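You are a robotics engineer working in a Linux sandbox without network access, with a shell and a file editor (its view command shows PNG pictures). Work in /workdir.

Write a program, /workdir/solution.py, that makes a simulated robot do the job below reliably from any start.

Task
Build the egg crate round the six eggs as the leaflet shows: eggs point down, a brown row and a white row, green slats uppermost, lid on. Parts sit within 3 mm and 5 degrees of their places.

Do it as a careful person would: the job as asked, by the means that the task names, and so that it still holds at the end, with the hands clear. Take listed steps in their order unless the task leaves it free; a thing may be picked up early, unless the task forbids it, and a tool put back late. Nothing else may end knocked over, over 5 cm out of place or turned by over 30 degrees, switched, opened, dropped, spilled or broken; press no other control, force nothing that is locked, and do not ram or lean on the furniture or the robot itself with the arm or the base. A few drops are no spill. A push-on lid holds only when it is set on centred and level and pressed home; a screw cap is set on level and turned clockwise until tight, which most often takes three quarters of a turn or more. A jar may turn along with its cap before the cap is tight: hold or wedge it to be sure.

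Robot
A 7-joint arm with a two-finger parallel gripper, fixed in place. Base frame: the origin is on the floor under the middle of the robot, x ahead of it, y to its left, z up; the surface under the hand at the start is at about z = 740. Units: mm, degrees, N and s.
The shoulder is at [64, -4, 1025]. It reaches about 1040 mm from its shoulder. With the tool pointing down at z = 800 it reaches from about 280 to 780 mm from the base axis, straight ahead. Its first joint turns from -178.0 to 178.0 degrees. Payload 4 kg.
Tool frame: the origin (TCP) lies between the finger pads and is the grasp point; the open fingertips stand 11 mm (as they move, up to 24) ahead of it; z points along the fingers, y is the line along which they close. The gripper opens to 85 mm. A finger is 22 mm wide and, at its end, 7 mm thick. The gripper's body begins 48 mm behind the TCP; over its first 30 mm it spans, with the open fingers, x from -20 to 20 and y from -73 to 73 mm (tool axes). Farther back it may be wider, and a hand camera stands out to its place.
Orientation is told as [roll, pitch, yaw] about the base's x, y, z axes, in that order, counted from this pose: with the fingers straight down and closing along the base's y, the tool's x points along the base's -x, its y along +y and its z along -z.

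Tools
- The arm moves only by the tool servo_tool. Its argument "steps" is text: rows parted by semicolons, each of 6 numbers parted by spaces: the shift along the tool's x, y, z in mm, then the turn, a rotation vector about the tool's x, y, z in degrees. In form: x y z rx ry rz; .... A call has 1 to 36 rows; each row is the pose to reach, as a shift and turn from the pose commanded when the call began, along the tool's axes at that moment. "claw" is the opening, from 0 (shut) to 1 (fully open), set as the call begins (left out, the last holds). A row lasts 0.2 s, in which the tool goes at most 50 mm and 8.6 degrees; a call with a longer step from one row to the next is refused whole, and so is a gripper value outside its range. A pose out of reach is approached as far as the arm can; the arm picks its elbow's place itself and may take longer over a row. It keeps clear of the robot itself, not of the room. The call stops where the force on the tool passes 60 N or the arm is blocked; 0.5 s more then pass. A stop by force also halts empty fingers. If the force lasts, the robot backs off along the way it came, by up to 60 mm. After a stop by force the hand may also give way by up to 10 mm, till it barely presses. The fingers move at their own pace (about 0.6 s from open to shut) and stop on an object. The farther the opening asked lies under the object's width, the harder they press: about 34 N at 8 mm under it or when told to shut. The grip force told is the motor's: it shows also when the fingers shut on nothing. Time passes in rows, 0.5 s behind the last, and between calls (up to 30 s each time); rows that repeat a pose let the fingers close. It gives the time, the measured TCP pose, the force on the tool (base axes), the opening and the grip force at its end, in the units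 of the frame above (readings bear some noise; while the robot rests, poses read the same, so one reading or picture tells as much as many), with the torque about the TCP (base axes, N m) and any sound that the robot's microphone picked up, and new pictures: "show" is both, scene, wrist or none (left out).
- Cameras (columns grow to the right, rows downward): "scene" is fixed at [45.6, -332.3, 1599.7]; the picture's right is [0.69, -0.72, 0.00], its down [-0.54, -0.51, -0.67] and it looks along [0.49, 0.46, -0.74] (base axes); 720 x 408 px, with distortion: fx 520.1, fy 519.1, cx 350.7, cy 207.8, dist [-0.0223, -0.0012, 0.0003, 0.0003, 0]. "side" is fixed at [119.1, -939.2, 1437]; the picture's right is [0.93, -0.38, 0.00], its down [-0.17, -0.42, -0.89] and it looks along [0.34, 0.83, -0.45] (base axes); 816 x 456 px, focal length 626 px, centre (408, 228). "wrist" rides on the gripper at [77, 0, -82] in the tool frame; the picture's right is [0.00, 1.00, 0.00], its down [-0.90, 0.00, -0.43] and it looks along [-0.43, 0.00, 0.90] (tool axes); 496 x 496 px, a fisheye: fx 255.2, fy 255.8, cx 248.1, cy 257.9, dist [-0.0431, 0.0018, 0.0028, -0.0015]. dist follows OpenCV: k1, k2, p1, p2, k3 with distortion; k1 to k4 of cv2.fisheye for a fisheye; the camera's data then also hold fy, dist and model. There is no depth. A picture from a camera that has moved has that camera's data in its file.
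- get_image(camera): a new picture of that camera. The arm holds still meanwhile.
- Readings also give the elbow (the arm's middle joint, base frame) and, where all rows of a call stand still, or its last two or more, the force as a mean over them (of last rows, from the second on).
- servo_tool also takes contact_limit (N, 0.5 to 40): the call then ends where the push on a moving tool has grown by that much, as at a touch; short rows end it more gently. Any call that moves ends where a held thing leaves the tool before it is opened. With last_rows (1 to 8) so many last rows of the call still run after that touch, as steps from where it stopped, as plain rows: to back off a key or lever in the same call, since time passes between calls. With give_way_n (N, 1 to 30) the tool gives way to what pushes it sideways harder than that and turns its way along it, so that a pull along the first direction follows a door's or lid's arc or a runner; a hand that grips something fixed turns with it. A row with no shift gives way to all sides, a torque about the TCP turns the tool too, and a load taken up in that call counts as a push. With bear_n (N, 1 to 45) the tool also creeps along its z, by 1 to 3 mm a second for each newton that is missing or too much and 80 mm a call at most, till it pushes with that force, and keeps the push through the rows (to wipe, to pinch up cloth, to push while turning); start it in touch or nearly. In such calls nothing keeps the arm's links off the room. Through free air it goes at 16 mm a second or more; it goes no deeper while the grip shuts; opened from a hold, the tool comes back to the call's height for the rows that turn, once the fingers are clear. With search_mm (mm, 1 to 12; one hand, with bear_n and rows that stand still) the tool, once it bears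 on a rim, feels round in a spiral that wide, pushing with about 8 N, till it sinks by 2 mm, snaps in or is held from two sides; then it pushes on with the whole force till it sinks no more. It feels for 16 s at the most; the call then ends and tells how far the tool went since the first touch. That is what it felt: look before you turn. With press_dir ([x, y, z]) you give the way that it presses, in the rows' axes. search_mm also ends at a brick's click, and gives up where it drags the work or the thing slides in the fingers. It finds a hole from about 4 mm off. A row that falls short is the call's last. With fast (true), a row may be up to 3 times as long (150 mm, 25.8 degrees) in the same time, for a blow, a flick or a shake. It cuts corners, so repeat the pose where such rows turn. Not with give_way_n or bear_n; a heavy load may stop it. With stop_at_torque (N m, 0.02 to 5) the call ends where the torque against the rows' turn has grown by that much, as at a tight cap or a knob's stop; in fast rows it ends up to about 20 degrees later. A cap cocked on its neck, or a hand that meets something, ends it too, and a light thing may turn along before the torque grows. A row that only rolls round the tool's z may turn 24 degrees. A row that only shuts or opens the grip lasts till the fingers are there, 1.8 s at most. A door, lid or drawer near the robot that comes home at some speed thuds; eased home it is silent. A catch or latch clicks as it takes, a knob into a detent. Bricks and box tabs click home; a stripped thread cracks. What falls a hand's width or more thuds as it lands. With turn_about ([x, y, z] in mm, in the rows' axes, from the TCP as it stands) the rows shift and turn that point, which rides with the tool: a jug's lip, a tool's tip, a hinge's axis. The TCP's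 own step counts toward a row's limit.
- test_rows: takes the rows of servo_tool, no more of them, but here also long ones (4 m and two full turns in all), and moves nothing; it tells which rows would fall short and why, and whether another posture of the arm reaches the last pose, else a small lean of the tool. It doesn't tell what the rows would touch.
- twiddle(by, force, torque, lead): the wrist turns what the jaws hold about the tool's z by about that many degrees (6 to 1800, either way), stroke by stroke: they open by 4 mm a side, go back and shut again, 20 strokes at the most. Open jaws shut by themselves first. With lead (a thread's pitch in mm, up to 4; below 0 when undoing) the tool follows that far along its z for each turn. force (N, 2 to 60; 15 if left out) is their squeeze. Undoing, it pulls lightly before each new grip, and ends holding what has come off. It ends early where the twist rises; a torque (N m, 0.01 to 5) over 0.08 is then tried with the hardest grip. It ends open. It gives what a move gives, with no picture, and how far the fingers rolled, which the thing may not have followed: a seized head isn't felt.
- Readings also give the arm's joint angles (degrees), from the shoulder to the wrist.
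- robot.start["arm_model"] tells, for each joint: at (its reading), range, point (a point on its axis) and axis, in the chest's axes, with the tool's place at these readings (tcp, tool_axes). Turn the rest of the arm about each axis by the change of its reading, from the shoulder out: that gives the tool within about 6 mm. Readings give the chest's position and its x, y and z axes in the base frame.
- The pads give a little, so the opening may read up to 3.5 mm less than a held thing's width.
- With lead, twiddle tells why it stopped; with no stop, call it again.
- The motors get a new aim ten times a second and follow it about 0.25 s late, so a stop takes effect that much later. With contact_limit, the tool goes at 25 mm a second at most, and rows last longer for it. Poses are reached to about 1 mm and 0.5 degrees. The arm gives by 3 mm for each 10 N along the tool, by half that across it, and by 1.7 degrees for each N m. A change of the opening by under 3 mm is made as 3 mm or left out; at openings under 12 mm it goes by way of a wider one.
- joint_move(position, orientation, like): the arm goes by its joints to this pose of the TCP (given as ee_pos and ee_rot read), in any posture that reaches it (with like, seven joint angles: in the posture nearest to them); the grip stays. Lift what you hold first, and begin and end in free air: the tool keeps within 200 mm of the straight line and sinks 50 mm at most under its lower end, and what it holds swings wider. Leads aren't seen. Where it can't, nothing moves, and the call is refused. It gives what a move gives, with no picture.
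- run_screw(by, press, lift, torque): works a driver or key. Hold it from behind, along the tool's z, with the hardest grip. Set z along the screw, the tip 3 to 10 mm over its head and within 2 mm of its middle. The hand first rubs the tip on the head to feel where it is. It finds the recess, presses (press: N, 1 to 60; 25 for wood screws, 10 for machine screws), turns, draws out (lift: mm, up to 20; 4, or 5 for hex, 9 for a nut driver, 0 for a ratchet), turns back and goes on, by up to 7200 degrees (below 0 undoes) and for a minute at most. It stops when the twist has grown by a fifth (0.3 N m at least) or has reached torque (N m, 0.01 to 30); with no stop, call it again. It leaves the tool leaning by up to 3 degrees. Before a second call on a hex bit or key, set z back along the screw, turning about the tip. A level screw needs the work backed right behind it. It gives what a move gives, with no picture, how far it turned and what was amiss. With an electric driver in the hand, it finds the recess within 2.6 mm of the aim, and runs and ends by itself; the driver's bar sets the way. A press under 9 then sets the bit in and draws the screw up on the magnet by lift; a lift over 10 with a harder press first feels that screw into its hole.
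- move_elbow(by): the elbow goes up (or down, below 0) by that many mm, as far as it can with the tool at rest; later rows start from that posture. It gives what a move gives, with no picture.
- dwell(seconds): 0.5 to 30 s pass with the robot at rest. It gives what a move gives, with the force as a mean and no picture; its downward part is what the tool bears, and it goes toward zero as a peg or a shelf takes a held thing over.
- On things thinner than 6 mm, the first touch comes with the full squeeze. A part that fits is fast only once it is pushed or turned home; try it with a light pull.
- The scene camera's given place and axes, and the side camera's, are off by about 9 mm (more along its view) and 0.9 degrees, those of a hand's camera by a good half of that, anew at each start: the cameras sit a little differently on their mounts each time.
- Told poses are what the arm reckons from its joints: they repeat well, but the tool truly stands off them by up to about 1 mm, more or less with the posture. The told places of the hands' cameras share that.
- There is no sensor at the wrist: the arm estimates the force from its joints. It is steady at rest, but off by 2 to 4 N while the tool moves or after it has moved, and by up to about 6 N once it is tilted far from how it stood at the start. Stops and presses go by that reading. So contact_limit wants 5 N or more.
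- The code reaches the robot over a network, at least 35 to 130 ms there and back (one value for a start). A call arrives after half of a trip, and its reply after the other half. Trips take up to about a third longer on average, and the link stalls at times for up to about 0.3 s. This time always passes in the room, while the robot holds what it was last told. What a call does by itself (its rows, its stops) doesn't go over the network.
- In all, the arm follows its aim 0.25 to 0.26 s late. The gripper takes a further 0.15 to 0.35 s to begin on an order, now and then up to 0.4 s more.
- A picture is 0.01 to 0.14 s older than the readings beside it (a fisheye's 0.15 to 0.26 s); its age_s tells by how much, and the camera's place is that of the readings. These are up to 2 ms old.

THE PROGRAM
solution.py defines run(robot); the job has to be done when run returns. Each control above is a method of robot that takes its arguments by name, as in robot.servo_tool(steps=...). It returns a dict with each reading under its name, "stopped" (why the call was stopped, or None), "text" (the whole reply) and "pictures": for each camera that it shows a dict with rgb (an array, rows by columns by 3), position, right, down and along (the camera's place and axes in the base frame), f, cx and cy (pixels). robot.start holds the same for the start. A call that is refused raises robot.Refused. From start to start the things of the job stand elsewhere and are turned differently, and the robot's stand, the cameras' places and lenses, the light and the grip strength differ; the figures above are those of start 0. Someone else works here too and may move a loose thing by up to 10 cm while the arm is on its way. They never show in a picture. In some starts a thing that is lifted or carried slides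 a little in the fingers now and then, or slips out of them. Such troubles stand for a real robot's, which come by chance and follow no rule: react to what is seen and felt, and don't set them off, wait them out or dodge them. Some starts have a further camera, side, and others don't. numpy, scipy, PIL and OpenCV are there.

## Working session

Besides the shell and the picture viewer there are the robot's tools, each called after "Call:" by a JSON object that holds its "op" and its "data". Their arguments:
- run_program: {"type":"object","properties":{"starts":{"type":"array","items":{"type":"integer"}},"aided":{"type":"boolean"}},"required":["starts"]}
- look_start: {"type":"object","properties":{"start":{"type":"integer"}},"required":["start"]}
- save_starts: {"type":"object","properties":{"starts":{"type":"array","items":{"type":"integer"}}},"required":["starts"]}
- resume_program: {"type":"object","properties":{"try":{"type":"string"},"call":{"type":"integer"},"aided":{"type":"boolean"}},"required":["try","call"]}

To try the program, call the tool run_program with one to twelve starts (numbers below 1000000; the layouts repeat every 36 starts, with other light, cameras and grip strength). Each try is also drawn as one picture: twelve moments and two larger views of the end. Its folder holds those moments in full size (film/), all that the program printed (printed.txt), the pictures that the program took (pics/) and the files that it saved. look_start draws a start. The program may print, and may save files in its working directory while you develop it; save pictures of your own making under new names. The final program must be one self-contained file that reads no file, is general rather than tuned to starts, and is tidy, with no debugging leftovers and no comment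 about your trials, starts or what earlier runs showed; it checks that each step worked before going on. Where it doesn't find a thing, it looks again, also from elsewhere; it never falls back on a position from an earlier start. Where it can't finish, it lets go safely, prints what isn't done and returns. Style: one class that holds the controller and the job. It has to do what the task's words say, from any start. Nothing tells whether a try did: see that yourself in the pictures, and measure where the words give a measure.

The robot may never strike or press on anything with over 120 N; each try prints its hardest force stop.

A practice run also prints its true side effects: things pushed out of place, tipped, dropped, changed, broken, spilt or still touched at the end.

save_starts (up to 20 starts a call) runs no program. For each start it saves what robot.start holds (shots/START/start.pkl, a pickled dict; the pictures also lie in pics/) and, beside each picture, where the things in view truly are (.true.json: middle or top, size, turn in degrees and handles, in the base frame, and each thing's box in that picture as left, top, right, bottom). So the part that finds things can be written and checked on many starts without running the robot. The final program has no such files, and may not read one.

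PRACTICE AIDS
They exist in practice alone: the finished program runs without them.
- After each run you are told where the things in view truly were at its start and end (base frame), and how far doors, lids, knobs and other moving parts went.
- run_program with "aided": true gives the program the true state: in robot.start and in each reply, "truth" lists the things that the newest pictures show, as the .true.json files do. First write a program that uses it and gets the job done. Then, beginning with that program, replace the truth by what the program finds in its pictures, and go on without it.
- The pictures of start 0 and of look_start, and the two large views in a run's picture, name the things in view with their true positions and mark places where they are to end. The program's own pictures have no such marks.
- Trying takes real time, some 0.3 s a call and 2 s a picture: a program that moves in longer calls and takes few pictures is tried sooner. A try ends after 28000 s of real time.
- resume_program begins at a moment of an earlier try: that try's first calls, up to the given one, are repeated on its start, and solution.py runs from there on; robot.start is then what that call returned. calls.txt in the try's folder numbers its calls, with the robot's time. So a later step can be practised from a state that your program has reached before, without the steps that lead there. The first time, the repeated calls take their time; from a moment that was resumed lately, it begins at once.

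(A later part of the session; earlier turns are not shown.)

```bash
cd /workdir && sed -n 1,420p src/c_job.py
```

```text
# ---------------------------------------------------------------- the job

# How far each of x, y, z, roll, pitch and yaw may be expected to be off in a fit.
STANDING, IN_SLOT, SET_IN = (4, 4, 0.5, 0.1, 0.1, 2), (0.5, 0.7, 0.1, 0.1, 0.1, 0.4), (1, 1, 3, 0.3, 1.5, 0.5)
IN_HAND, SLID = (1, 0.5, 0.3, 0.2, 0.2, 0.3), (3, 0.5, 3, 0.3, 2, 0.5)
UNCALIBRATED, FALLEN = (8, 8, 15, 1.5, 1.5, 3), (6, 6, 6, 12, 6, 4)
# How far off, in pixels, edges are looked for in each round of a fit.
WIDE, NARROW = (6, 4, 3, 2, 1.5, 1, 1), (3, 2, 1.5, 1, 1)


class EggCrate:
    """The controller and the job. A step that has not worked raises RuntimeError."""

    def __init__(self, robot):
        self.robot = robot
        self.reply = robot.start
        self.aim = self.tool()
        self.told_mount = inv(self.aim) @ self.told_camera(robot.start['pictures']['wrist'])
        self.mount = self.told_mount
        self.table = TABLE
        self.views = []
        self.things = []
        self.held, self.held_width = None, 0
        self.frame = self.add('frame', FRAME, signed=True, yaw=-90, swing=90)
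        self.lid = self.add('lid', LID, yaw=-135, swing=90, width=16, place=shift(z=LID_SEAT))
        self.tray = self.add('egg tray', TRAY, signed=True, yaw=0, swing=90)
        self.eggs = [self.add('egg', EGG, self.tray, shift(x, y, EGG_FOOT), width=2 * EGG_RADIUS, pivot=EGG_PIVOT)
                     for x, y in NESTS]
        self.long_rack, long_slats = self.add_rack('long', 165, [shift(y=60), shift(y=-60)])
        self.short_rack, short_slats = self.add_rack('short', 109, [shift(x) @ ACROSS for x in (-88, 88)])
        self.slats = long_slats[:2] + short_slats[:2] + long_slats[2:] + short_slats[2:]
        self.dividers = [self.add('long divider', LONG_DIVIDER, self.long_rack, rack_slot(4), width=4, top=28, pivot=14,
                                  rim=FLOOR, place=shift(z=GROOVE), along=0, steepest=25, gap=0)]
        self.dividers += [self.add('cross divider', CROSS_DIVIDER, self.short_rack, rack_slot(slot), width=4, top=28,
                                   pivot=14, rim=GROOVE + 14, place=shift(x, 0, GROOVE) @ ACROSS, along=22, steepest=15,
                                   gap=0) for slot, x in ((4, -28), (5, 28))]

    # ------------------------------------------------------------ what is where

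    def add(self, name, model, parent=None, pose=None, signed=False, pivot=0, **facts):
        """A thing; its pose counts from the hand if it is held, else from its parent or from the world."""
        self.things.append(Record(name=name, model=model, parent=parent, pose=pose, home=(parent, pose), signed=signed,
                                  pivot=pivot, fallen=False, done=False, **facts))
        return self.things[-1]

    def add_rack(self, size, length, sides):
        """A rack and its four slats. Plain ones are let go with a gap under them, so that the fingers miss the eggs."""
        long = size == 'long'
        rack = self.add(f'{size} rack', rack_model(length, 5 if long else 6), signed=True, yaw=-90, swing=60)
        layers = ('plain', LIGHT, FLOOR, 23 if long else 9), ('green', GREEN, FLOOR + SLAT_HEIGHT, 0)
        return rack, [self.add(f'{size} {colour} slat', slat_model(length, tone), rack, rack_slot(slot), width=6, top=26,
                               pivot=SLAT_HEIGHT / 2, rim=POST_TOP, place=shift(z=height) @ side, along=0,
                               steepest=40 if long else 15, gap=gap)
                      for slot, ((colour, tone, height, gap), side) in enumerate(product(layers, sides))]

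    def where(self, thing, tool=None):
        """A thing's pose in the world, or None if it has not been found."""
        if thing is self.held:
            return (self.tool() if tool is None else tool) @ thing.pose
        if thing.parent is None or thing.parent.pose is None:
            return None if thing.parent else thing.pose
        return thing.parent.pose @ thing.pose

    def put(self, thing, pose, tool=None):
        """Notes where a thing is in the world."""
        thing.pose = thing.pose @ inv(self.where(thing, tool)) @ pose

    def members(self, thing):
        """The thing and, for a rack or the tray, all that still stands in it."""
        return [thing] + [t for t in self.things if t.parent is thing and thing is not self.frame]

    def shape(self, thing, eye=None):
        """The model of a thing and its members; given an eye, with the eggs' outlines as seen from there."""
        members = [(t.model, np.eye(4) if t is thing else t.pose) for t in self.members(thing)]
        return joined([(egg_outline(carry(inv(pose), eye)) if model is EGG and eye is not None else model, pose)
                       for model, pose in members])

    def others(self, thing, tool=None):
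        """All else that has been found, as (model, pose)."""
        own = [id(t) for t in self.members(thing)]
        others = [(t.model, self.where(t, tool)) for t in self.things if id(t) not in own]
        return [solid for solid in others if solid[1] is not None]

    def level(self, pose, height=0.0):
        """The pose, set level at this height over the table."""
        return shift(pose[0, 3], pose[1, 3], self.table + height) @ turn(z=heading(pose))

    # ------------------------------------------------------------ moving

    def tool(self):
        """The measured pose of the tool."""
        pose = shift(*self.reply['ee_pos'])
        pose[:3, :3] = Rotation.from_euler('xyz', self.reply['ee_rot'], degrees=True).as_matrix()
        return pose @ DOWN

    def send(self, poses, **options):
        """Runs through the poses, one row each. Returns whether it stopped at a touch."""
        while poses:
            rows = []
            for pose in poses[:36]:
                rows.append(np.round(step_between(self.aim, pose), 1))
                if norm(rows[-1][3:]) > 150:
                    break
            poses = poses[len(rows):]
            steps = '; '.join(' '.join(f'{value:.1f}' for value in row) for row in rows)
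            try:
                self.reply = self.robot.servo_tool(steps=steps, **options)
            except self.robot.Refused as refusal:
                raise RuntimeError(f'a move was refused: {refusal}') from refusal
            self.aim = self.tool() if self.reply['stopped'] else self.aim @ step_pose(rows[-1])
            dbg_call(self)
            if self.held and self.reply['grip_width'] < self.held_width - 2.5:
                self.held.pose, self.held.fallen, self.held = self.where(self.held), True, None
                raise RuntimeError('it has slipped out of the fingers')
            if self.reply['stopped']:
                if 'as much as was asked' in self.reply['stopped']:
                    return True
                raise RuntimeError(f'the arm {self.reply["stopped"]}')
        return False

    def move(self, *goals, pace=45.0, **options):
        """Goes through the goals in free air, along straight lines, easing in and out."""
        if stretch(goals[-1]) > REACH + 4:
            raise RuntimeError('the place is out of reach')
        poses, roll = [self.aim], self.reply['joint angles'][6]
        for goal in goals:
            start = poses[-1]
            swing = wrap(tool_yaw(goal) - tool_yaw(start))
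            roll += swing - (bearing(goal) - bearing(start))
            swing, roll = swing + wrap(roll) - roll, wrap(roll)
            facing = shift(*-start[:3, 3]) @ start
            tilt = step_between(turn(z=swing) @ facing, goal)[3:]
            way = goal[:3, 3] - start[:3, 3]
            count = int(np.ceil(np.pi / 2 * max(norm(way) / pace, np.hypot(swing, norm(tilt)) / 7.5, 0.1)))
            poses += [shift(*start[:3, 3] + s * way) @ turn(z=s * swing) @ facing @ turn(*s * tilt)
                      for s in (1 - np.cos(np.pi * np.arange(1, count + 1) / count)) / 2]
        self.send(poses[1:] + poses[-1:], **options)
        if norm(step_between(self.aim, self.tool())) > 2.5:
            dbg('LATE', step_between(self.aim, self.tool()), self.reply['text'][:600].replace('\n', ' | '))
            self.send([self.aim] * 8)
        miss = step_between(self.aim, self.tool())
        dbg('move', self.aim[:3, 3], round(tool_yaw(self.aim)), 'err', miss, 'st %.0f' % stretch(self.aim), 't', self.reply['time_s'])
        if norm(miss) > 4:
            raise RuntimeError('the arm fell short')
        self.aim = self.aim @ step_pose(0.15 * miss)

    def travel(self, goal, **options):
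        """Goes up, across above everything, and down to the goal."""
        if norm(step_between(self.aim, goal)) < 20:
            return self.move(goal, **options)
        lifted = [within_reach(shift(z=self.table + TRAVEL_HEIGHT - pose[2, 3]) @ pose)
                  for pose in (self.aim, goal) if pose[2, 3] < self.table + TRAVEL_HEIGHT - 3]
        self.move(*lifted, goal, **options)

    def withdraw(self, height=45):
        self.move(within_reach(shift(z=height) @ self.tool()), pace=15)

    def creep(self, goal, row=2.5, **options):
        """Goes straight to the goal in short rows. Returns whether it stopped at a touch."""
        step = step_between(self.aim, goal)
        count = int(np.ceil(max(norm(step[:3]) / row, norm(step[3:]) / 3, 1)))
        return self.send([self.aim @ step_pose(step * i / count) for i in range(1, count + 1)] + [goal], **options)

    def grip(self, opening):
        """Sets the fingers; returns their width."""
        self.send([self.aim], claw=opening / FULL_OPENING)
        return self.reply['grip_width']

    def seize(self, thing, pick, width, opening=0):
        """Comes down to the pick pose and shuts the fingers on a thing of this width."""
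        self.creep(pick, contact_limit=10)
        found = self.grip(opening)
        dbg('gripped', thing.name, found, self.reply['grasp_force'], step_between(pick, self.tool()))
        if not width - 3.5 < found < width + 1.5 or self.reply['grasp_force'] < 2:
            self.grip(width + 12)
            thing.fallen = True
            raise RuntimeError('the fingers missed it')
        thing.pose, thing.parent, self.held = inv(self.tool()) @ self.where(thing), None, thing
        self.held_width = found

    def release(self, opening):
        self.held.pose, self.held = self.where(self.held), None
        self.grip(opening)

    # ------------------------------------------------------------ seeing

    @staticmethod
    def told_camera(picture):
        pose = shift(*picture['position'])
        axes = np.array([picture['right'], picture['down'], picture['along']], float).T
        pose[:3, :3] = Rotation.from_matrix(axes).as_matrix()
        return pose

    def look(self):
        """A picture from the hand camera, with the tool's pose."""
        reply = self.robot.get_image(camera='wrist')
        picture = reply['pictures']['wrist']
        tool = self.told_camera(picture) @ inv(self.told_mount)
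        tool[:3, 3] = self.reply['ee_pos']
        view = Record(image=cv2.GaussianBlur(picture['rgb'].astype(np.float32), (0, 0), 0.6), tool=tool,
                      hand=hand_model(round(self.reply['grip_width'])), dist=np.array(picture['dist']),
                      focal=np.array([picture['f'], picture['fy']]), centre=np.array([picture['cx'], picture['cy']]))
        dbg_view(self, view, reply)
        return view

    def viewpoint(self, target, distance, yaw, lean):
        """The tool pose from which the camera looks at a point from this far."""
        tool = turn(z=yaw) @ DOWN @ turn(y=lean)
        return shift(*(target - carry(tool @ self.mount, [0, 0, distance]))) @ tool

    def watch(self, thing, distance):
        """Takes a picture of a thing from above, leaning toward the robot as far as reach demands."""
        middle = carry(self.where(thing), self.shape(thing).points).mean(0)
        yaw = bearing(shift(*middle))
        target = middle - 0.25 * distance * turn(z=yaw)[:3, 0]
        poses = [self.viewpoint(target, distance, yaw - 180, lean) for lean in range(20, 60, 5)]
        self.travel(within_reach(next((pose for pose in poses if stretch(pose) < REACH - 20), poses[-1])))
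        return self.look()

    def measure(self, thing, views, looseness, guess=None, spreads=NARROW):
        """Fits a thing to views; returns its pose and how well it fits. Nothing is noted."""
        start = self.where(thing, views[0].tool) if guess is None else guess
        pivot = shift(*inv(thing.pose)[:3, 3]) if thing is self.held else shift(z=thing.pivot)
        shots = []
        for view in views:
            camera = inv(view.tool @ self.mount)
            model = self.shape(thing, inv(camera @ start)[:3, 3])
            solids = [(view.hand, view.tool)] + self.others(thing, view.tool)
            shots.append((view, model if thing.signed else unsigned(model), camera, [(m, camera @ p) for m, p in solids]))

        def moved(numbers):
            return start @ pivot @ step_pose(numbers) @ inv(pivot)

        result = fit(lambda x: [(view, model, camera @ moved(x), solids) for view, model, camera, solids in shots],
                     looseness, spreads)
        dbg_fit(self, thing, shots, moved(result.numbers), result)
        return Record(pose=moved(result.numbers), change=result.numbers, share=result.share, count=result.count)

    def sweep(self, thing, views, guess, span, swing, cell):
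        """Searches round a guess for a thing, leaving out where the frame, the racks and the tray stand."""
        taken = [(bulk(self.shape(t)), t.pose) for t in self.things
                 if t.signed and t is not thing and t.pose is not None]
        shots = [(v, v.tool @ self.mount, [(v.hand, v.tool)] + taken) for v in views]
        pose, score = search(shots, self.shape(thing), guess, span, swing, cell)
        dbg('sweep', thing.name, pose[:3, 3], heading(pose), score)
        return pose

    def refit(self, thing, view, looseness=STANDING, spreads=NARROW):
        """Finds a thing that stands by itself in a view. Returns how far off it was, or None."""
        found = self.measure(thing, [view], looseness, spreads=spreads)
        if found.share < 0.55:
            guess = self.sweep(thing, [view], self.level(thing.pose), 130, 35, 2.0)
            found = max(found, self.measure(thing, [view], looseness, guess, WIDE), key=lambda f: f.share * (f.count > 40))
        if found.share < 0.4 or found.count < 40:
            return None
        off = norm(carry(found.pose, thing.model.points) - carry(thing.pose, thing.model.points)).max()
        thing.pose = found.pose if thing.fallen else self.level(found.pose, found.pose[2, 3] - self.table)
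        if off > 8: dbg('MOVED', thing.name, off, thing.pose[:3, 3], self.reply['time_s'])
        return off

    def overview(self, x):
        ys = sorted((560, 230, -100), key=lambda y: abs(y - self.aim[1, 3] - 300 * np.sign(self.aim[1, 3] - 230)))
        self.views = []
        for y in ys:
            self.travel(within_reach(shift(x, y, self.table + 257) @ turn(z=-180) @ DOWN @ turn(y=20)))
            self.views.append(self.look())

    def find(self, thing, looseness=STANDING):
        """Searches the whole table for a thing and makes sure of it from close by."""
        for x in (None, 560, 400):
            if x:
                self.overview(x)
            thing.pose = self.sweep(thing, self.views, shift(620, 280, self.table) @ turn(z=thing.yaw), 560, thing.swing, 4.0)
            view = self.watch(thing, 270)
            guesses = [shift(z=z) @ thing.pose for z in {-looseness[2], 0, looseness[2]}]
            found = max((self.measure(thing, [view], looseness, guess, WIDE) for guess in guesses), key=lambda f: f.share)
            thing.pose = found.pose
            if self.refit(thing, view, looseness, WIDE) is not None:
                return
        thing.pose = None
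        raise RuntimeError(f'the {thing.name} is not to be seen')

    def locate(self, thing):
        """Looks at a thing where it was, and searches for it if it is not there."""
        if thing.pose is None or self.refit(thing, self.watch(thing, 300)) is None:
            self.find(thing)

    def hover(self, thing, pose, **options):
        """Goes to pose(), which depends on where a thing is, and follows the thing if it has been moved.

        Returns the picture from there.
        """
        for _ in range(5):
            self.travel(pose(), **options)
            view = self.look()
            off = self.refit(thing, view)
            if off is not None and off < 5:
                return view
            if off is None or off > 15:
                self.locate(thing)
        raise RuntimeError(f'the {thing.name} cannot be made out')

    def calibrate(self):
        """Finds where the camera really sits on the hand, from the frame as seen from several sides."""
        frame = self.frame
        corners = np.array([(x, y, z) for x, y in PEGS for z in (FLOOR, 50)])
        self.mount = self.mount @ shift(z=frame.pose[2, 3] - self.table)
        frame.pose = self.level(frame.pose)
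        sights = []
        for yaw, lean in (-180, 25), (-180, 0), (-100, 30), (-90, 0), (-15, 0), (-15, -20):
            self.travel(within_reach(self.viewpoint(carry(frame.pose, [0, 0, FLOOR]), 230, yaw, lean)))
            view = self.look()
            found = self.measure(frame, [view], UNCALIBRATED, self.sweep(frame, [view], frame.pose, 130, 35, 2.0), WIDE)
            if found.share > 0.55:
                frame.pose = self.level(found.pose)
                sights.append((view.tool, inv(view.tool @ self.mount) @ found.pose))

        def misses(x):
            stand = frame.pose @ shift(*x[6:9]) @ turn(z=x[9])
            return np.ravel([carry(tool @ self.mount @ step_pose(x[:6]) @ seen, corners) - carry(stand, corners)
                             for tool, seen in sights])

        result = least_squares(misses, np.zeros(10)) if len(sights) >= 5 else None
        if result: dbg('calib', result.x, 'rms', np.sqrt((result.fun.reshape(len(sights), -1) ** 2).mean(1)))
        if result is None or result.fun.std() > 0.45:
            raise RuntimeError('the pictures of the frame do not agree')
        self.mount = self.mount @ step_pose(result.x[:6])
        frame.pose = frame.pose @ shift(*result.x[6:9]) @ turn(z=result.x[9])
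        self.table = frame.pose[2, 3]

    def survey(self):
        self.grip(0)
        self.overview(476)
        self.find(self.frame, UNCALIBRATED)
        self.calibrate()
        for thing in (self.tray, self.short_rack, self.long_rack, self.lid):
            self.find(thing)
        self.sort_eggs()

    def sort_eggs(self):
        """Gives the three brownest eggs the near row and the others the far one."""
        for distance in (300, 350, 400, 270):
            view = self.watch(self.tray, distance)
            if self.refit(self.tray, view) is None:
                self.find(self.tray)
                continue
            camera = view.tool @ self.mount
            spots = np.array([carry(self.where(egg), [(x, y, EGG_WAIST + 10) for x in (-6, 0, 6) for y in (-6, 0, 6)])
                              for egg in self.eggs])
            if hidden(spots.reshape(-1, 3), camera[:3, 3], [(view.hand, view.tool)]).any():
                continue
            colours = np.median(sample(view.image, project(view, carry(inv(camera), spots))), 1)
            blue = colours[:, 2] / colours[:, 0]
            order = np.argsort(blue)
            dbg('eggs', blue)
            if np.diff(blue[order]).argmax() == 2:
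                self.eggs = [self.eggs[i] for i in order]
                for egg, cell, colour in zip(self.eggs, CELLS, ['brown'] * 3 + ['white'] * 3):
                    egg.name, egg.place = f'{colour} egg', shift(*cell, EGG_FOOT)
                return
        raise RuntimeError('brown and white eggs cannot be told apart')

    # ------------------------------------------------------------ bringing things within reach

    def slide(self, thing, grip, opening, way):
        """Pinches a thing that is too far to work at, and slides it over the table."""
        dbg('SLIDE', thing.name, way)
        self.hover(thing, lambda: shift(z=45) @ thing.pose @ grip, claw=opening / FULL_OPENING)
        self.creep(thing.pose @ grip, contact_limit=10)
        try:
            self.grip(0)
            self.move(shift(*way) @ self.aim, pace=10)
        finally:
            self.grip(opening)
        thing.pose = shift(*way) @ thing.pose
        self.withdraw()

    def draw_frame_near(self):
        """Slides the frame toward the robot by a post, if the arm would not reach over its far side."""
        far = self.frame.pose @ shift(0, 60, 100) @ grip_pose(0, 15, 15, 6)
        if stretch(far) > REACH - 5:
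            way = turn(z=bearing(far))[:2, 0] * (REACH - 15 - stretch(far))
            self.slide(self.frame, shift(88, -60) @ grip_pose(0, POST_TOP - 14, 0, 20), 34, way)

    def draw_rack_near(self, rack):
        """Slides a rack a little toward the robot by the nearest part in it."""
        first = min(self.members(rack)[1:], key=lambda part: part.pose[1, 3])
        grip = self.choose_grip(first)
        if grip is None:
            raise RuntimeError(f'the {rack.name} is out of reach')
        self.slide(rack, inv(rack.pose) @ self.pick_pose(first, *grip), 18, -38 * rack.pose[:2, 1])

    def draw_lid_near(self):
        """Slides the lid under a fingertip to the table's near side and along it, until its handle is within reach."""
        lid = self.lid
        x, y = lid.pose[:2, 3]
        path = [(u - x, 10) for u in np.arange(x - 20, 365, -10)]
        turning = path[-1] if path else (0, 0)
        path += [(turning[0], v) for v in range(0, -200, -10)]
        goal = next((way for way in path if self.choose_lid_grip(shift(*way) @ lid.pose, 15)), path[-1])
        yaw = bearing(lid.pose) + 180 - heading(lid.pose)
        inside = 1 / np.abs(turn(z=yaw)[:2, 0] / [87, 59]).max()
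        touches = [turn(z=yaw) @ grip_pose(inside, LID_THICKNESS + 11 * np.sin(np.radians(lean)), lean, 0)
                   for lean in range(15, 65, 5)]
        touch = next((t for t in touches if stretch(shift(z=45) @ lid.pose @ t) < REACH - 10), touches[-1])
        dbg('SLIDE lid', goal, lid.pose[:3, 3], heading(lid.pose), np.degrees(np.arccos(-touch[2, 2])))
        self.hover(lid, lambda: shift(z=45) @ lid.pose @ touch, claw=0)
        pressed = shift(z=-5) @ lid.pose @ touch
        self.creep(pressed)
        dbg('  pressed', step_between(pressed, self.tool()), self.reply['ft_force'])
        if goal[1] < 10:
            self.creep(shift(*turning) @ pressed, row=10)
        self.creep(shift(*goal) @ pressed, row=10)
        dbg('  dragged', step_between(self.aim, self.tool()), self.reply['ft_force'])
        lid.pose = shift(*goal) @ lid.pose
        self.withdraw()
        self.locate(lid)

    # ------------------------------------------------------------ setting things in
```

```bash
cd /workdir && sed -n 420,700p src/c_job.py
```

```text
    def tool_at(self, place, height):
        """The tool pose that holds the held thing this high over its place in the frame."""
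        return self.frame.pose @ shift(z=height) @ place @ inv(self.held.pose)

    def height_over(self, place):
        return (self.where(self.held) - self.frame.pose @ place)[2, 3]

    def wiggle(self, centre, radius):
        """Slides the held thing round a spiral and back to its middle, so that it finds its way in."""
        angles = np.radians(36 * np.arange(1, 26))
        radii = radius * np.minimum(0.4 + angles / (3 * np.pi), 1)
        self.send([shift(r * np.cos(a), r * np.sin(a)) @ centre for r, a in zip(radii, angles)] + [centre] * 2)

    def work_in(self, place, rim):
        """Lowers the held thing past a rim in short steps, wiggling it wherever it bears on something."""
        height, end, radii = rim + 1.5, rim - 7, [1.0, 1.6, 2.4, 3.2]
        self.move(self.tool_at(place, height))
        while True:
            goal = max(height - 4, end)
            self.creep(self.tool_at(place, goal))
            height = self.height_over(place)
            dbg('work', round(goal, 1), 'at', step_between(self.frame.pose @ shift(z=goal) @ place, self.where(self.held)), 'F', self.reply['ft_force'], self.reply['torque'])
            if height - goal > 1.2:
                if not radii:
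                    raise RuntimeError('it does not go in')
                self.wiggle(self.tool_at(place, height - 2), radii.pop(0))
                height = self.height_over(place)
                dbg('wiggled', height)
            elif goal == end:
                return

    def lower(self, place, height, slack=4):
        """Lowers the held thing to this height over its place, or till it stands."""
        for _ in range(3):
            self.creep(self.tool_at(place, height), contact_limit=12)
            dbg('down', step_between(self.frame.pose @ place, self.where(self.held)), self.reply['ft_force'])
            if self.height_over(place) < max(height, 0) + slack:
                return
            dbg('CAUGHT', self.held.name, self.height_over(place))
            self.wiggle(self.tool_at(place, self.height_over(place) - 1), 0.8)
        raise RuntimeError('it does not go down')

    def check_grip(self, view):
        """Measures how the held thing sits in the fingers. Only of the lid is enough seen to follow a slide."""
        looseness, spreads = (SLID, WIDE) if self.held is self.lid else (IN_HAND, NARROW)
        found = self.measure(self.held, [view], looseness, spreads=spreads)
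        if found.share < 0.25:
            raise RuntimeError('it does not sit in the fingers as it should')
        self.put(self.held, found.pose, view.tool)

    def sight(self, place, height):
        """Holds the thing over its place and measures both in one picture."""
        self.check_grip(self.hover(self.frame, lambda: self.tool_at(place, height)))

    def leave(self, opening):
        """Lets go of the thing at its place, backs off, and checks in a picture that it sits there."""
        thing = self.held
        thing.fallen = True
        self.release(opening)
        thing.pose = self.frame.pose @ thing.place
        self.withdraw()
        view = self.look()
        self.refit(self.frame, view)
        found = self.measure(thing, [view], SET_IN, self.frame.pose @ thing.place, WIDE)
        dbg('LEFT', thing.name, found.change, found.share, found.count); dbg_truth(self, view)
        if found.share < 0.35 or norm(found.change[:2]) > 2.8 or found.change[2] > 5:
            raise RuntimeError('it does not sit at its place')
        self.tick_off(thing)

    def tick_off(self, thing):
        thing.parent, thing.pose, thing.fallen, thing.done = self.frame, thing.place, False, True

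    def centre_in_hand(self, thing):
        """The shut fingers have drawn the thing into their middle plane."""
        thing.pose[1, 3] = 0
        lean = np.degrees(np.arctan2(thing.pose[2, 0], -thing.pose[0, 0]))
        thing.pose[:3, :3] = inv(DOWN @ turn(y=-lean))[:3, :3]

    def free_spot(self, xs, ys):
        """Of these spots on the table, the one farthest from the frame, the racks and the tray."""
        taken = np.concatenate([carry(t.pose, t.model.points) for t in self.things if t.signed and t.pose is not None])
        spots = [shift(x, y, self.table) for x in xs for y in ys]
        return max(spots, key=lambda spot: norm((taken - spot[:3, 3])[:, :2] * [1, 0.7]).min())

    def set_down(self):
        """Stands the held part or lid on the table and opens the fingers round it."""
        thing = self.held
        spot = self.free_spot((360, 420), range(-100, 500, 40)) @ ACROSS
        self.travel(shift(z=20) @ spot @ inv(thing.pose))
        self.creep(shift(z=-4) @ spot @ inv(thing.pose), contact_limit=12)
        dbg('set down', step_between(spot, self.where(thing)), self.reply['ft_force'])
        self.release(thing.width + 10)
        thing.pose, thing.fallen = self.level(thing.pose), False
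        self.withdraw(25)

    # ------------------------------------------------------------ dividers and slats

    def pick_pose(self, part, lean, roll, along):
        """The tool pose for gripping a part that stands, tipped sideways by roll."""
        tipped = self.where(part) @ shift(z=4) @ turn(x=roll) @ shift(z=-4)
        return tipped @ grip_pose(along, part.top - 11, lean, part.width)

    def choose_grip(self, part):
        """The mildest lean, roll and place along the part with which the arm reaches it."""
        rolls = (0, 4, 8) if part.parent else (0,)
        grips = [(lean, roll, part.along) for roll in rolls for lean in range(15, part.steepest + 1, 5)]
        grips += [(lean, roll, part.model.high[:, 0].max() - 35) for roll in rolls for lean in range(15, 46, 5)]
        return next((grip for grip in grips if stretch(shift(z=45) @ self.pick_pose(part, *grip)) < REACH - 1), None)

    def take(self, part):
        """Takes a part that stands in its rack or on the table. Returns whether the grip is fit for setting it in."""
        rack = part.parent
        if rack and self.choose_grip(part) is None:
            self.draw_rack_near(rack)
        if self.choose_grip(part) is None:
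            raise RuntimeError('it is out of reach')
        lean, roll, along = grip = self.choose_grip(part)
        dbg('GRIP', part.name, grip)
        for height in (40,) if rack else (25, 15):
            def above():
                return shift(z=height) @ self.pick_pose(part, *grip)

            if rack:
                found = self.measure(part, [self.hover(rack, above, claw=18 / FULL_OPENING)], IN_SLOT)
            else:
                self.travel(above(), claw=18 / FULL_OPENING)
                found = self.measure(part, [self.look()], STANDING, spreads=WIDE)
            if found.share < 0.4:
                part.fallen = True
                raise RuntimeError('it is not where it stood')
            self.put(part, found.pose)
        pick = self.pick_pose(part, *grip)
        self.put(part, pick @ inv(grip_pose(along, part.top - 11, lean, part.width)))
        up = self.where(part)[:3, 2]
        self.move(shift(*15 * up) @ pick)
        self.seize(part, pick, part.width)
        self.centre_in_hand(part)
        self.move(shift(*14 * up) @ pick, shift(*14 * up) @ shift(z=31) @ pick, pace=15)
        self.check_grip(self.look())
        return along == part.along

    def set_part(self, part):
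        if part.fallen:
            self.pick_up_fallen(part)
        if self.held or not self.take(part):
            self.set_down()
            self.take(part)
        place = part.place
        rim = part.rim - place[2, 3]
        self.sight(place, 100 - place[2, 3])
        self.sight(place, rim + 6)
        self.work_in(place, rim)
        self.lower(place, part.gap or -2)
        self.leave(12)

    # ------------------------------------------------------------ eggs

    def egg_grip(self, egg):
        """The grip, and the egg's pose at its place, for fingers that close along a diagonal of the cell.

        The hand leans no more than reach demands, and never toward a post.
        """
        x, y = egg.place[:2, 3]
        places = [shift(x, y, EGG_FOOT) @ turn(z=facing) for facing in (-135, -45, 45, 135)]
        places = [p for p in places if x == 0 or (p[0, 0] * x < 0 and p[1, 0] * y < 0)]
        for lean in range(0, 31, 6):
            slant = np.sin(np.radians(lean))
            grip = shift(z=EGG_WAIST) @ DOWN @ turn(y=lean) @ shift(z=6 - 11 * slant - tip_length(egg.width))
            place = min(places, key=lambda p: stretch(self.frame.pose @ p @ grip))
            if max(stretch(shift(z=65) @ self.facing_robot(egg) @ grip),
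                   stretch(shift(z=95) @ self.frame.pose @ place @ grip)) < REACH - 3:
                dbg('GRIP', egg.name, lean, heading(place))
                return grip, place
        raise RuntimeError('it is out of reach')

    def facing_robot(self, egg):
        pose = shift(*self.where(egg)[:3, 3])
        return pose @ turn(z=bearing(pose) + 180)

    def seize_egg(self, egg, pick):
        """Grips an egg gently by its waist and lifts it."""
        self.move(shift(z=20) @ pick)
        self.seize(egg, pick, egg.width, egg.width - 5)
        egg.pose[:3, 3] -= carry(egg.pose, [0, 0, EGG_WAIST]) * [0, 1, 0]
        self.move(shift(z=65) @ pick, pace=15)
        self.check_grip(self.look())

    def take_egg(self, egg):
        grip, egg.place = self.egg_grip(egg)
        view = self.hover(self.tray, lambda: shift(z=45) @ self.facing_robot(egg) @ grip, claw=58 / FULL_OPENING)
        found = self.measure(egg, [view], (2, 2, 0.2, 0.01, 0.01, 0.01))
        if found.share < 0.35:
            egg.fallen = True
            raise RuntimeError('it is not in its nest')
        self.put(egg, found.pose)
        self.put(egg, self.facing_robot(egg))
        self.seize_egg(egg, self.where(egg) @ grip)

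    def set_egg(self, egg):
        if egg.fallen:
            self.pick_up_fallen_egg(egg)
            self.nest(egg)
        self.take_egg(egg)
        self.sight(egg.place, 95)
        self.sight(egg.place, 35)
        self.move(self.tool_at(egg.place, 12))
        self.lower(egg.place, 0, slack=8)
        self.leave(egg.width + 7)

    # ------------------------------------------------------------ the lid

    def lid_grip(self, lean, skew, along):
        return shift(along) @ turn(z=skew) @ grip_pose(0, 10 + 11 * np.sin(np.radians(lean)), lean, self.lid.width)

    def choose_lid_grip(self, pose, margin=5):
        """The mildest lean, skew and place along the handle with which the arm reaches a lid at this pose."""
        grips = sorted(product(range(15, 36, 5), range(-25, 26, 5), (0, 10)), key=lambda grip: np.abs(grip).sum())
        return next((grip for grip in grips if stretch(shift(z=50) @ pose @ self.lid_grip(*grip)) < REACH - margin), None)

    def take_lid(self):
        """Lifts the lid by its handle; fingers that come askew turn it as they shut."""
        lid = self.lid
        lid.pose = min(lid.pose, lid.pose @ turn(z=180), key=lambda pose: stretch(pose @ self.lid_grip(30, 0, 0)))
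        if self.choose_lid_grip(lid.pose) is None:
            self.draw_lid_near()
        if self.choose_lid_grip(lid.pose) is None:
            raise RuntimeError('it is still out of reach')
        lean, skew, along = self.choose_lid_grip(lid.pose)
        dbg('GRIP lid', lean, skew, along)
        grip = self.lid_grip(lean, skew, along)
        self.hover(lid, lambda: shift(z=50) @ lid.pose @ grip, claw=50 / FULL_OPENING)
        pick = lid.pose @ grip
        self.move(shift(z=28) @ pick)
        lid.pose = pick @ inv(self.lid_grip(lean, 0, along))
        self.seize(lid, pick, lid.width)
        self.centre_in_hand(lid)
        self.move(shift(z=50) @ pick, pace=15)
        self.check_grip(self.look())

    def set_lid(self, lid):
        self.take_lid()
        self.sight(lid.place @ shift(x=130), 45)
        self.move(self.tool_at(lid.place, 32))
        self.check_grip(self.look())
        self.work_in(lid.place, PEG_TOP - LID_SEAT)
        self.lower(lid.place, -2, slack=8)
        lid.fallen = True
        self.release(lid.width + 14)
        self.withdraw(30)
        self.press_lid()

    def press_lid(self):
        """Presses on the handle with the shut fingers; their height tells whether the lid is home."""
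        lid = self.lid
        top = self.frame.pose @ lid.place @ grip_pose(0, HANDLE_TOP, 0, 0)
        self.move(shift(z=15) @ top, claw=0)
        self.creep(shift(z=-12) @ top)
        proud = (self.tool() - top)[2, 3]
        dbg('pressed', step_between(top, self.tool()), self.reply['ft_force'])
        self.withdraw(60)
        view = self.watch(self.frame, 330)
        found = self.measure(lid, [view], SET_IN, self.frame.pose @ lid.place, WIDE)
        dbg('LEFT', lid.name, found.change, found.share, found.count); dbg_truth(self, view)
        if abs(proud) > 3 or found.share < 0.5:
            raise RuntimeError('it does not sit at its place')
        self.tick_off(lid)
```

```bash
cd /workdir && cat src/c_lost.py src/d_end.py src/z_dev.py x4.py st.sh dev.py ov.py sub.py; ls; ls shots runs
```

```text
    # ------------------------------------------------------------ things that have fallen

    def refind(self, thing):
        views = self.views_round(thing)
        parent, pose = thing.home
        if parent and self.measure(thing, views, IN_SLOT, parent.pose @ pose).share > 0.5:
            thing.parent, thing.pose, thing.fallen = parent, pose, False
            return
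        raise RuntimeError('it is not to be seen')

    def views_round(self, thing):
        """Pictures from three sides of the spot under where a thing was last."""
        spot = self.level(self.where(thing), 15)
        views = []
        for side, lean in (-55, 55), (0, 30), (55, 55):
            yaw = bearing(spot) + side
            self.travel(within_reach(self.viewpoint(spot[:3, 3] - 50 * turn(z=yaw)[:3, 0], 280, yaw - 180, lean)))
            views.append(self.look())
        return views

    def nest(self, egg):
        raise RuntimeError('no nest')

    # ------------------------------------------------------------ the whole job

    def put_back(self):
        if self.held.model is EGG:
            self.nest(self.held)
        else:
            self.set_down()

    def recover(self, thing):
        """After a step that went wrong: frees the hand and finds everything that the step needs anew."""
        self.withdraw()
        if self.held:
            self.put_back()
        self.grip(0)
        if self.frame.pose is None:
            self.find(self.frame)
        source = thing.home[0] or thing
        if not source.fallen:
            self.locate(source)
        if thing.fallen:
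            self.refind(thing)

    def attempt(self, step, thing):
        """Brings a thing to its place, trying again when something goes wrong."""
        dbg('=====', thing.name, self.reply['time_s'])
        for tries in range(8):
            try:
                if tries:
                    self.recover(thing)
                if not thing.done:
                    self.draw_frame_near()
                    step(thing)
                return
            except RuntimeError as trouble:
                dbg('TROUBLE', thing.name, trouble, self.reply['time_s'], self.reply['ee_pos']); dbg_after(self, thing)
                print(f'The {thing.name}: {trouble}.')
        raise RuntimeError(f'the {thing.name} could not be set in')

    def build(self):
        for tries in range(3, 0, -1):
            try:
                self.survey()
                break
            except RuntimeError as trouble:
                dbg('TROUBLE survey', trouble)
                if tries == 1:
                    raise
                print(f'Looking again: {trouble}.')
        steps = [(self.set_part, self.dividers), (self.set_egg, self.eggs), (self.set_part, self.slats),
                 (self.set_lid, [self.lid])]
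        for step, things in steps:
            for thing in things:
                self.attempt(step, thing)

    def give_up(self, reason):
        """Puts down what is held, takes the hand away and tells what is not done."""
        missing = [t.name for t in self.dividers + self.eggs + self.slats + [self.lid] if not t.done]
        print(f'Stopped: {reason}. Not set in: {", ".join(missing)}.')
        dbg('FAILED', reason)
        try:
            if self.held:
                self.withdraw()
                self.put_back()
            self.withdraw(120)
        except RuntimeError as trouble:
            print(f'The hand could not be cleared: {trouble}.')


def run(robot):
    job = EggCrate(robot)
    try:
        job.build()
        print('The crate is built and its lid is on.')
    except RuntimeError as trouble:
        job.give_up(trouble)


import pickle as _pk, os as _os
np.set_printoptions(suppress=True, linewidth=200, precision=2)
_log = open('dbg.txt', 'w'); _n = [0, 0, 0]
def dbg(*a, level=1):
    print(*[round(float(x), 2) if isinstance(x, (float, np.floating)) else x for x in a], file=_log, flush=True)
def dbg_call(job):
    _n[2] += 1
    r = job.reply
    if r['stopped']: dbg('STOPPED', r['stopped'], r['ee_pos'], r['ft_force'], r['grip_width'], 't', r['time_s'])
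    for l in r['text'].split('\n'):
        if 'sound' in l or 'hear' in l or 'microphone' in l: dbg('SOUND', l, 't', r['time_s'])
def dbg_view(job, view, reply):
    _n[0] += 1; view.n = _n[0]; view.rgb = reply['pictures']['wrist']['rgb']
    tr = view.truth = reply.get('truth')
    if tr and job.held is not None:
        m = job.held.model; c = carry(job.where(job.held, view.tool), [0, 0, m.high[:, 2].max() / 2])
        t = min(tr, key=lambda t: norm(np.array(t.get('centre', [0, 0, 0])) - c))
        dbg('  TRUTH', t['name'], 'off', (np.array(t['centre']) - c) @ job.where(job.held, view.tool)[:3, :3], 'tilt', t.get('tilt'), 'w', job.reply['grip_width'], 't', job.reply['time_s'])
def dbg_fit(job, thing, shots, pose, r):
    if not _log: return
    dbg('  fit', _n[1] + 1, 'view', shots[0][0].n, thing.name, r.numbers, 'share %.2f/%d' % (r.share, r.count))
    if len(shots) > 1: return
    for view, model, camera, solids in shots:
        _n[1] += 1
        v = Record(**{k: x for k, x in vars(view).items() if k not in ('image', 'rgb')})
        if not _os.path.exists('view%04d.png' % view.n): cv2.imwrite('view%04d.png' % view.n, view.rgb[..., ::-1])
        _pk.dump((thing.name, v, model, camera @ pose, [(Record(low=m.low, high=m.high), p) for m, p in solids], job.mount), open('fit%04d.pkl' % _n[1], 'wb'))
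def dbg_truth(job, view):
    out = []
    for t in view.truth or []:
        c = carry(inv(job.frame.pose), t['centre'])
        if abs(c[0]) < 100 and abs(c[1]) < 72 and 'frame' not in t['name']: out.append('%s %.1f %.1f %.1f t%s' % (t['name'], *c, t.get('tilt')))
    if out: dbg('   IN', '; '.join(out))
def dbg_state(job, name, **more):
    _pk.dump(({k: v for k, v in vars(job).items() if k not in ('robot', 'views', 'reply')}, more), open(name, 'wb'))
def dbg_after(job, thing):
    for cam in ('scene',):
        r = job.robot.get_image(camera=cam)
        for t in r.get('truth') or []:
            if t['name'].split()[-1] == thing.name.split()[-1]: dbg('   after', t['name'], t['centre'], t.get('yaw'), t.get('tilt'))

def run(robot):
    j=EggCrate(robot)
    j.survey()
    rng=np.random.default_rng(int(abs(robot.start['ee_pos'][0])*10))
    picks=[j.slats[int(rng.integers(0,2))], j.dividers[int(rng.integers(1,3))], j.eggs[int(rng.integers(6))], j.slats[int(rng.integers(2,4))], j.slats[int(rng.integers(4,6))], j.dividers[0]]
    for k,p in enumerate(picks):
        try:
            if p.model is EGG: j.take_egg(p); j.move(shift(*rng.uniform(-6,6,2),-rng.uniform(10,40))@j.aim)
            else:
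                j.take(p)
                h=rng.choice([0,15,40,75])
                d=np.r_[rng.uniform(-3,3,2) if h<30 else rng.uniform(-40,40,2),h]
                j.move(within_reach(shift(*d)@j.aim@turn(y=rng.uniform(-6,6),x=rng.uniform(-4,4))))
            j.release(p.width+12); p.fallen=True
            j.withdraw(); j.grip(0); j.locate(p.home[0])
            vs=j.views_round(p)
            tr=[t for v in vs for t in v.truth]
            for v in vs: del v.image
            dbg_state(j,'drop%d.pkl'%k,views=vs,index=[i for i,t in enumerate(j.things) if t is p][0],truth=tr)
            p.pose=None
        except RuntimeError as e:
            dbg('TROUBLE',e); j.held=None; p.parent=p.pose=None; j.grip(60); j.withdraw()
for d in runs/$1_start*; do echo "## ${d#runs/}"; grep -E 'TROUBLE|SOUND|FAILED|SLIDE|LATE|MOVED|CAUGHT|FOUND' $d/dbg.txt | sed 's/; the commanded pose is now the measured one//' | cut -c1-${2:-130} | uniq -w 40; done
import os; os.environ['OMP_NUM_THREADS']='1'
import pickle,json,glob,time
exec(open('/workdir/src/a_core.py').read()); exec(open('/workdir/src/b_models.py').read())
from mont import mont
np.set_printoptions(suppress=True,linewidth=170,precision=2)
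DOWN=np.diag([-1.,1,-1,1])
def tool_of(pos,rpy):
    T=np.eye(4); T[:3,:3]=Rotation.from_euler('xyz',rpy,degrees=True).as_matrix(); T=T@DOWN; T[:3,3]=pos; return T
def mkview(pic,l=None):
    told=np.eye(4); A=np.array([pic['right'],pic['down'],pic['along']],float).T; u,_,v=np.linalg.svd(A); told[:3,:3]=u@v; told[:3,3]=pic['position']
    v=Record(image=cv2.GaussianBlur(pic['rgb'].astype(np.float32),(0,0),0.6),rgb=pic['rgb'],told=told,dist=np.array(pic['dist']),focal=np.array([pic['f'],pic['fy']]),centre=np.array([pic['cx'],pic['cy']]))
    if l: v.tool=tool_of(l['ee_pos'],l['ee_rot']); v.opening=l['grip']
    return v
def loadlog(p): return [mkview(l['pic'],l) for l in pickle.load(open(p+'/log.pkl','rb'))]
def truth(i):
    th={}
    for f in glob.glob(f'/workdir/shots/{i}/pics/*.true.json'):
        for t in json.load(open(f))['things']: th[(t['name'],tuple(t['centre']))]=t
    return list(th.values())
def overlay(entries,scale=3,crop=None,spread=1):
    view=entries[0][0]
    im=cv2.resize(np.ascontiguousarray(view.rgb[...,::-1]),None,fx=scale,fy=scale,interpolation=cv2.INTER_CUBIC)
    allp=[]
    for e in entries:
        t=edge_tracks(*e,reach=3)
        if not len(t.index): continue
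        o,w=best_edges(t,spread); allp.append(t.pixels)
        for p,oo,ww in zip(t.pixels,o,w):
            c=(0,255,0) if ww>0.5 and abs(oo)<0.8 else (255,128,0) if ww>0.5 else (0,0,255)
            cv2.circle(im,tuple(np.rint(((p+0.5)*scale-0.5)*16).astype(int)),20,c,-1,cv2.LINE_AA,4)
    if crop is None and allp:
        p=np.concatenate(allp); lo=np.maximum(p.min(0)-12,0); hi=p.max(0)+12; crop=(lo[0],lo[1],hi[0],hi[1])
    if crop is None: return im
    x0,y0,x1,y1=(int(c*scale) for c in crop)
    return im[y0:y1,x0:x1]
from collections import defaultdict
def groups(P,M,reach=5,spread=2,minn=12):
    G=defaultdict(list)
    for v,T,sol in P:
        t=edge_tracks(v,M,T,sol,reach); o,w=best_edges(t,spread)
        for k,i in enumerate(t.index):
            if w[k]<0.7: continue
            p=M.points[i]; a=int(np.abs(M.tangent[i]).argmax())
            key=('ring',) if np.abs(M.out[i]).max()<0.9999 else ('xyz'[a],)+tuple(float(round(abs(p[j]),1)) for j in range(3) if j!=a)
            J=[((project(v,carry(T,p+0.1*e))-t.pixels[k])@t.across[k])/0.1 for e in (M.out[i],M.up[i])]
            G[key].append((J[0],J[1],o[k]))
    for key in sorted(G,key=str):
        A=np.array(G[key]); w=np.ones(len(A))
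        if len(A)<minn: continue
        for _ in range(8):
            x=np.linalg.solve((A[:,:2].T*w)@A[:,:2]+np.eye(2)*.1,(A[:,:2].T*w)@A[:,2]); r=A[:,2]-A[:,:2]@x; w=1/(1+(r/.5)**2)**2
        print('  ',key,len(A),'out %.2f up %.2f'%tuple(x),'mad %.2f'%np.median(abs(r)))
def loadfit(run,n):
    name,v,M,T,sol,mount=pickle.load(open(sorted(glob.glob(f'/workdir/runs/{run}*'),key=len)[0]+'/fit%04d.pkl'%n,'rb'))
    if not hasattr(v,'rgb'): v.rgb=cv2.imread(sorted(glob.glob(f'/workdir/runs/{run}*'),key=len)[0]+'/view%04d.png'%v.n)[...,::-1]
    v.image=cv2.GaussianBlur(v.rgb.astype(np.float32),(0,0),0.6); v.mount=mount; v.name=name
    return v,M,T,sol
import sys
from dev import *
# ov.py run scale cols n[,n..] ...
run,scale,cols=sys.argv[1],float(sys.argv[2]),int(sys.argv[3])
mont([overlay([loadfit(run,int(n)) for n in a.rstrip('f').split(',')],scale,(0,0,496,420) if a.endswith('f') else None) for a in sys.argv[4:]],cols,'v/m.png')
def sub(path, pairs):
    s=open(path).read()
    for a,b in pairs:
        assert s.count(a)==1,(a,s.count(a))
        s=s.replace(a,b)
    open(path,'w').write(s)
base.py
build.sh
cal0.npy
cal0b.npy
cal1.py
cal2.py
cam.py
dev.py
m0.npy
mont.py
ov.py
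pics
r1.py
r2.py
r3.py
r4.py
raw.py
runs
shots
solution.py
src
src_bak1
src_bak2
st.sh
start0
sub.py
t1.py
t10.py
t11.py
t2.py
t3.py
t4.py
t5.py
t6.py
t7.py
t8.py
t9.py
tab.py
u1.py
u2.py
u3.py
v
x1.py
x2.py
x3.py
x4.py
runs:
003_start0
004_start0
005_start0
006_start0
007_start1
007_start2
007_start3
007_start4
007_start5
007_start6
008_start4
009_start4
010_start4
011_start4
012_start12
012_start13
012_start22
012_start4
013_start0
013_start1
013_start12
013_start13
013_start14
013_start2
013_start3
013_start5
013_start6
013_start7
014_start13
014_start14
014_start3
015_start10
015_start11
015_start15
015_start8
015_start9

shots:
0
1
10
11
12
13
14
15
16
17
18
19
2
20
21
22
23
3
4
5
6
7
8
9
```

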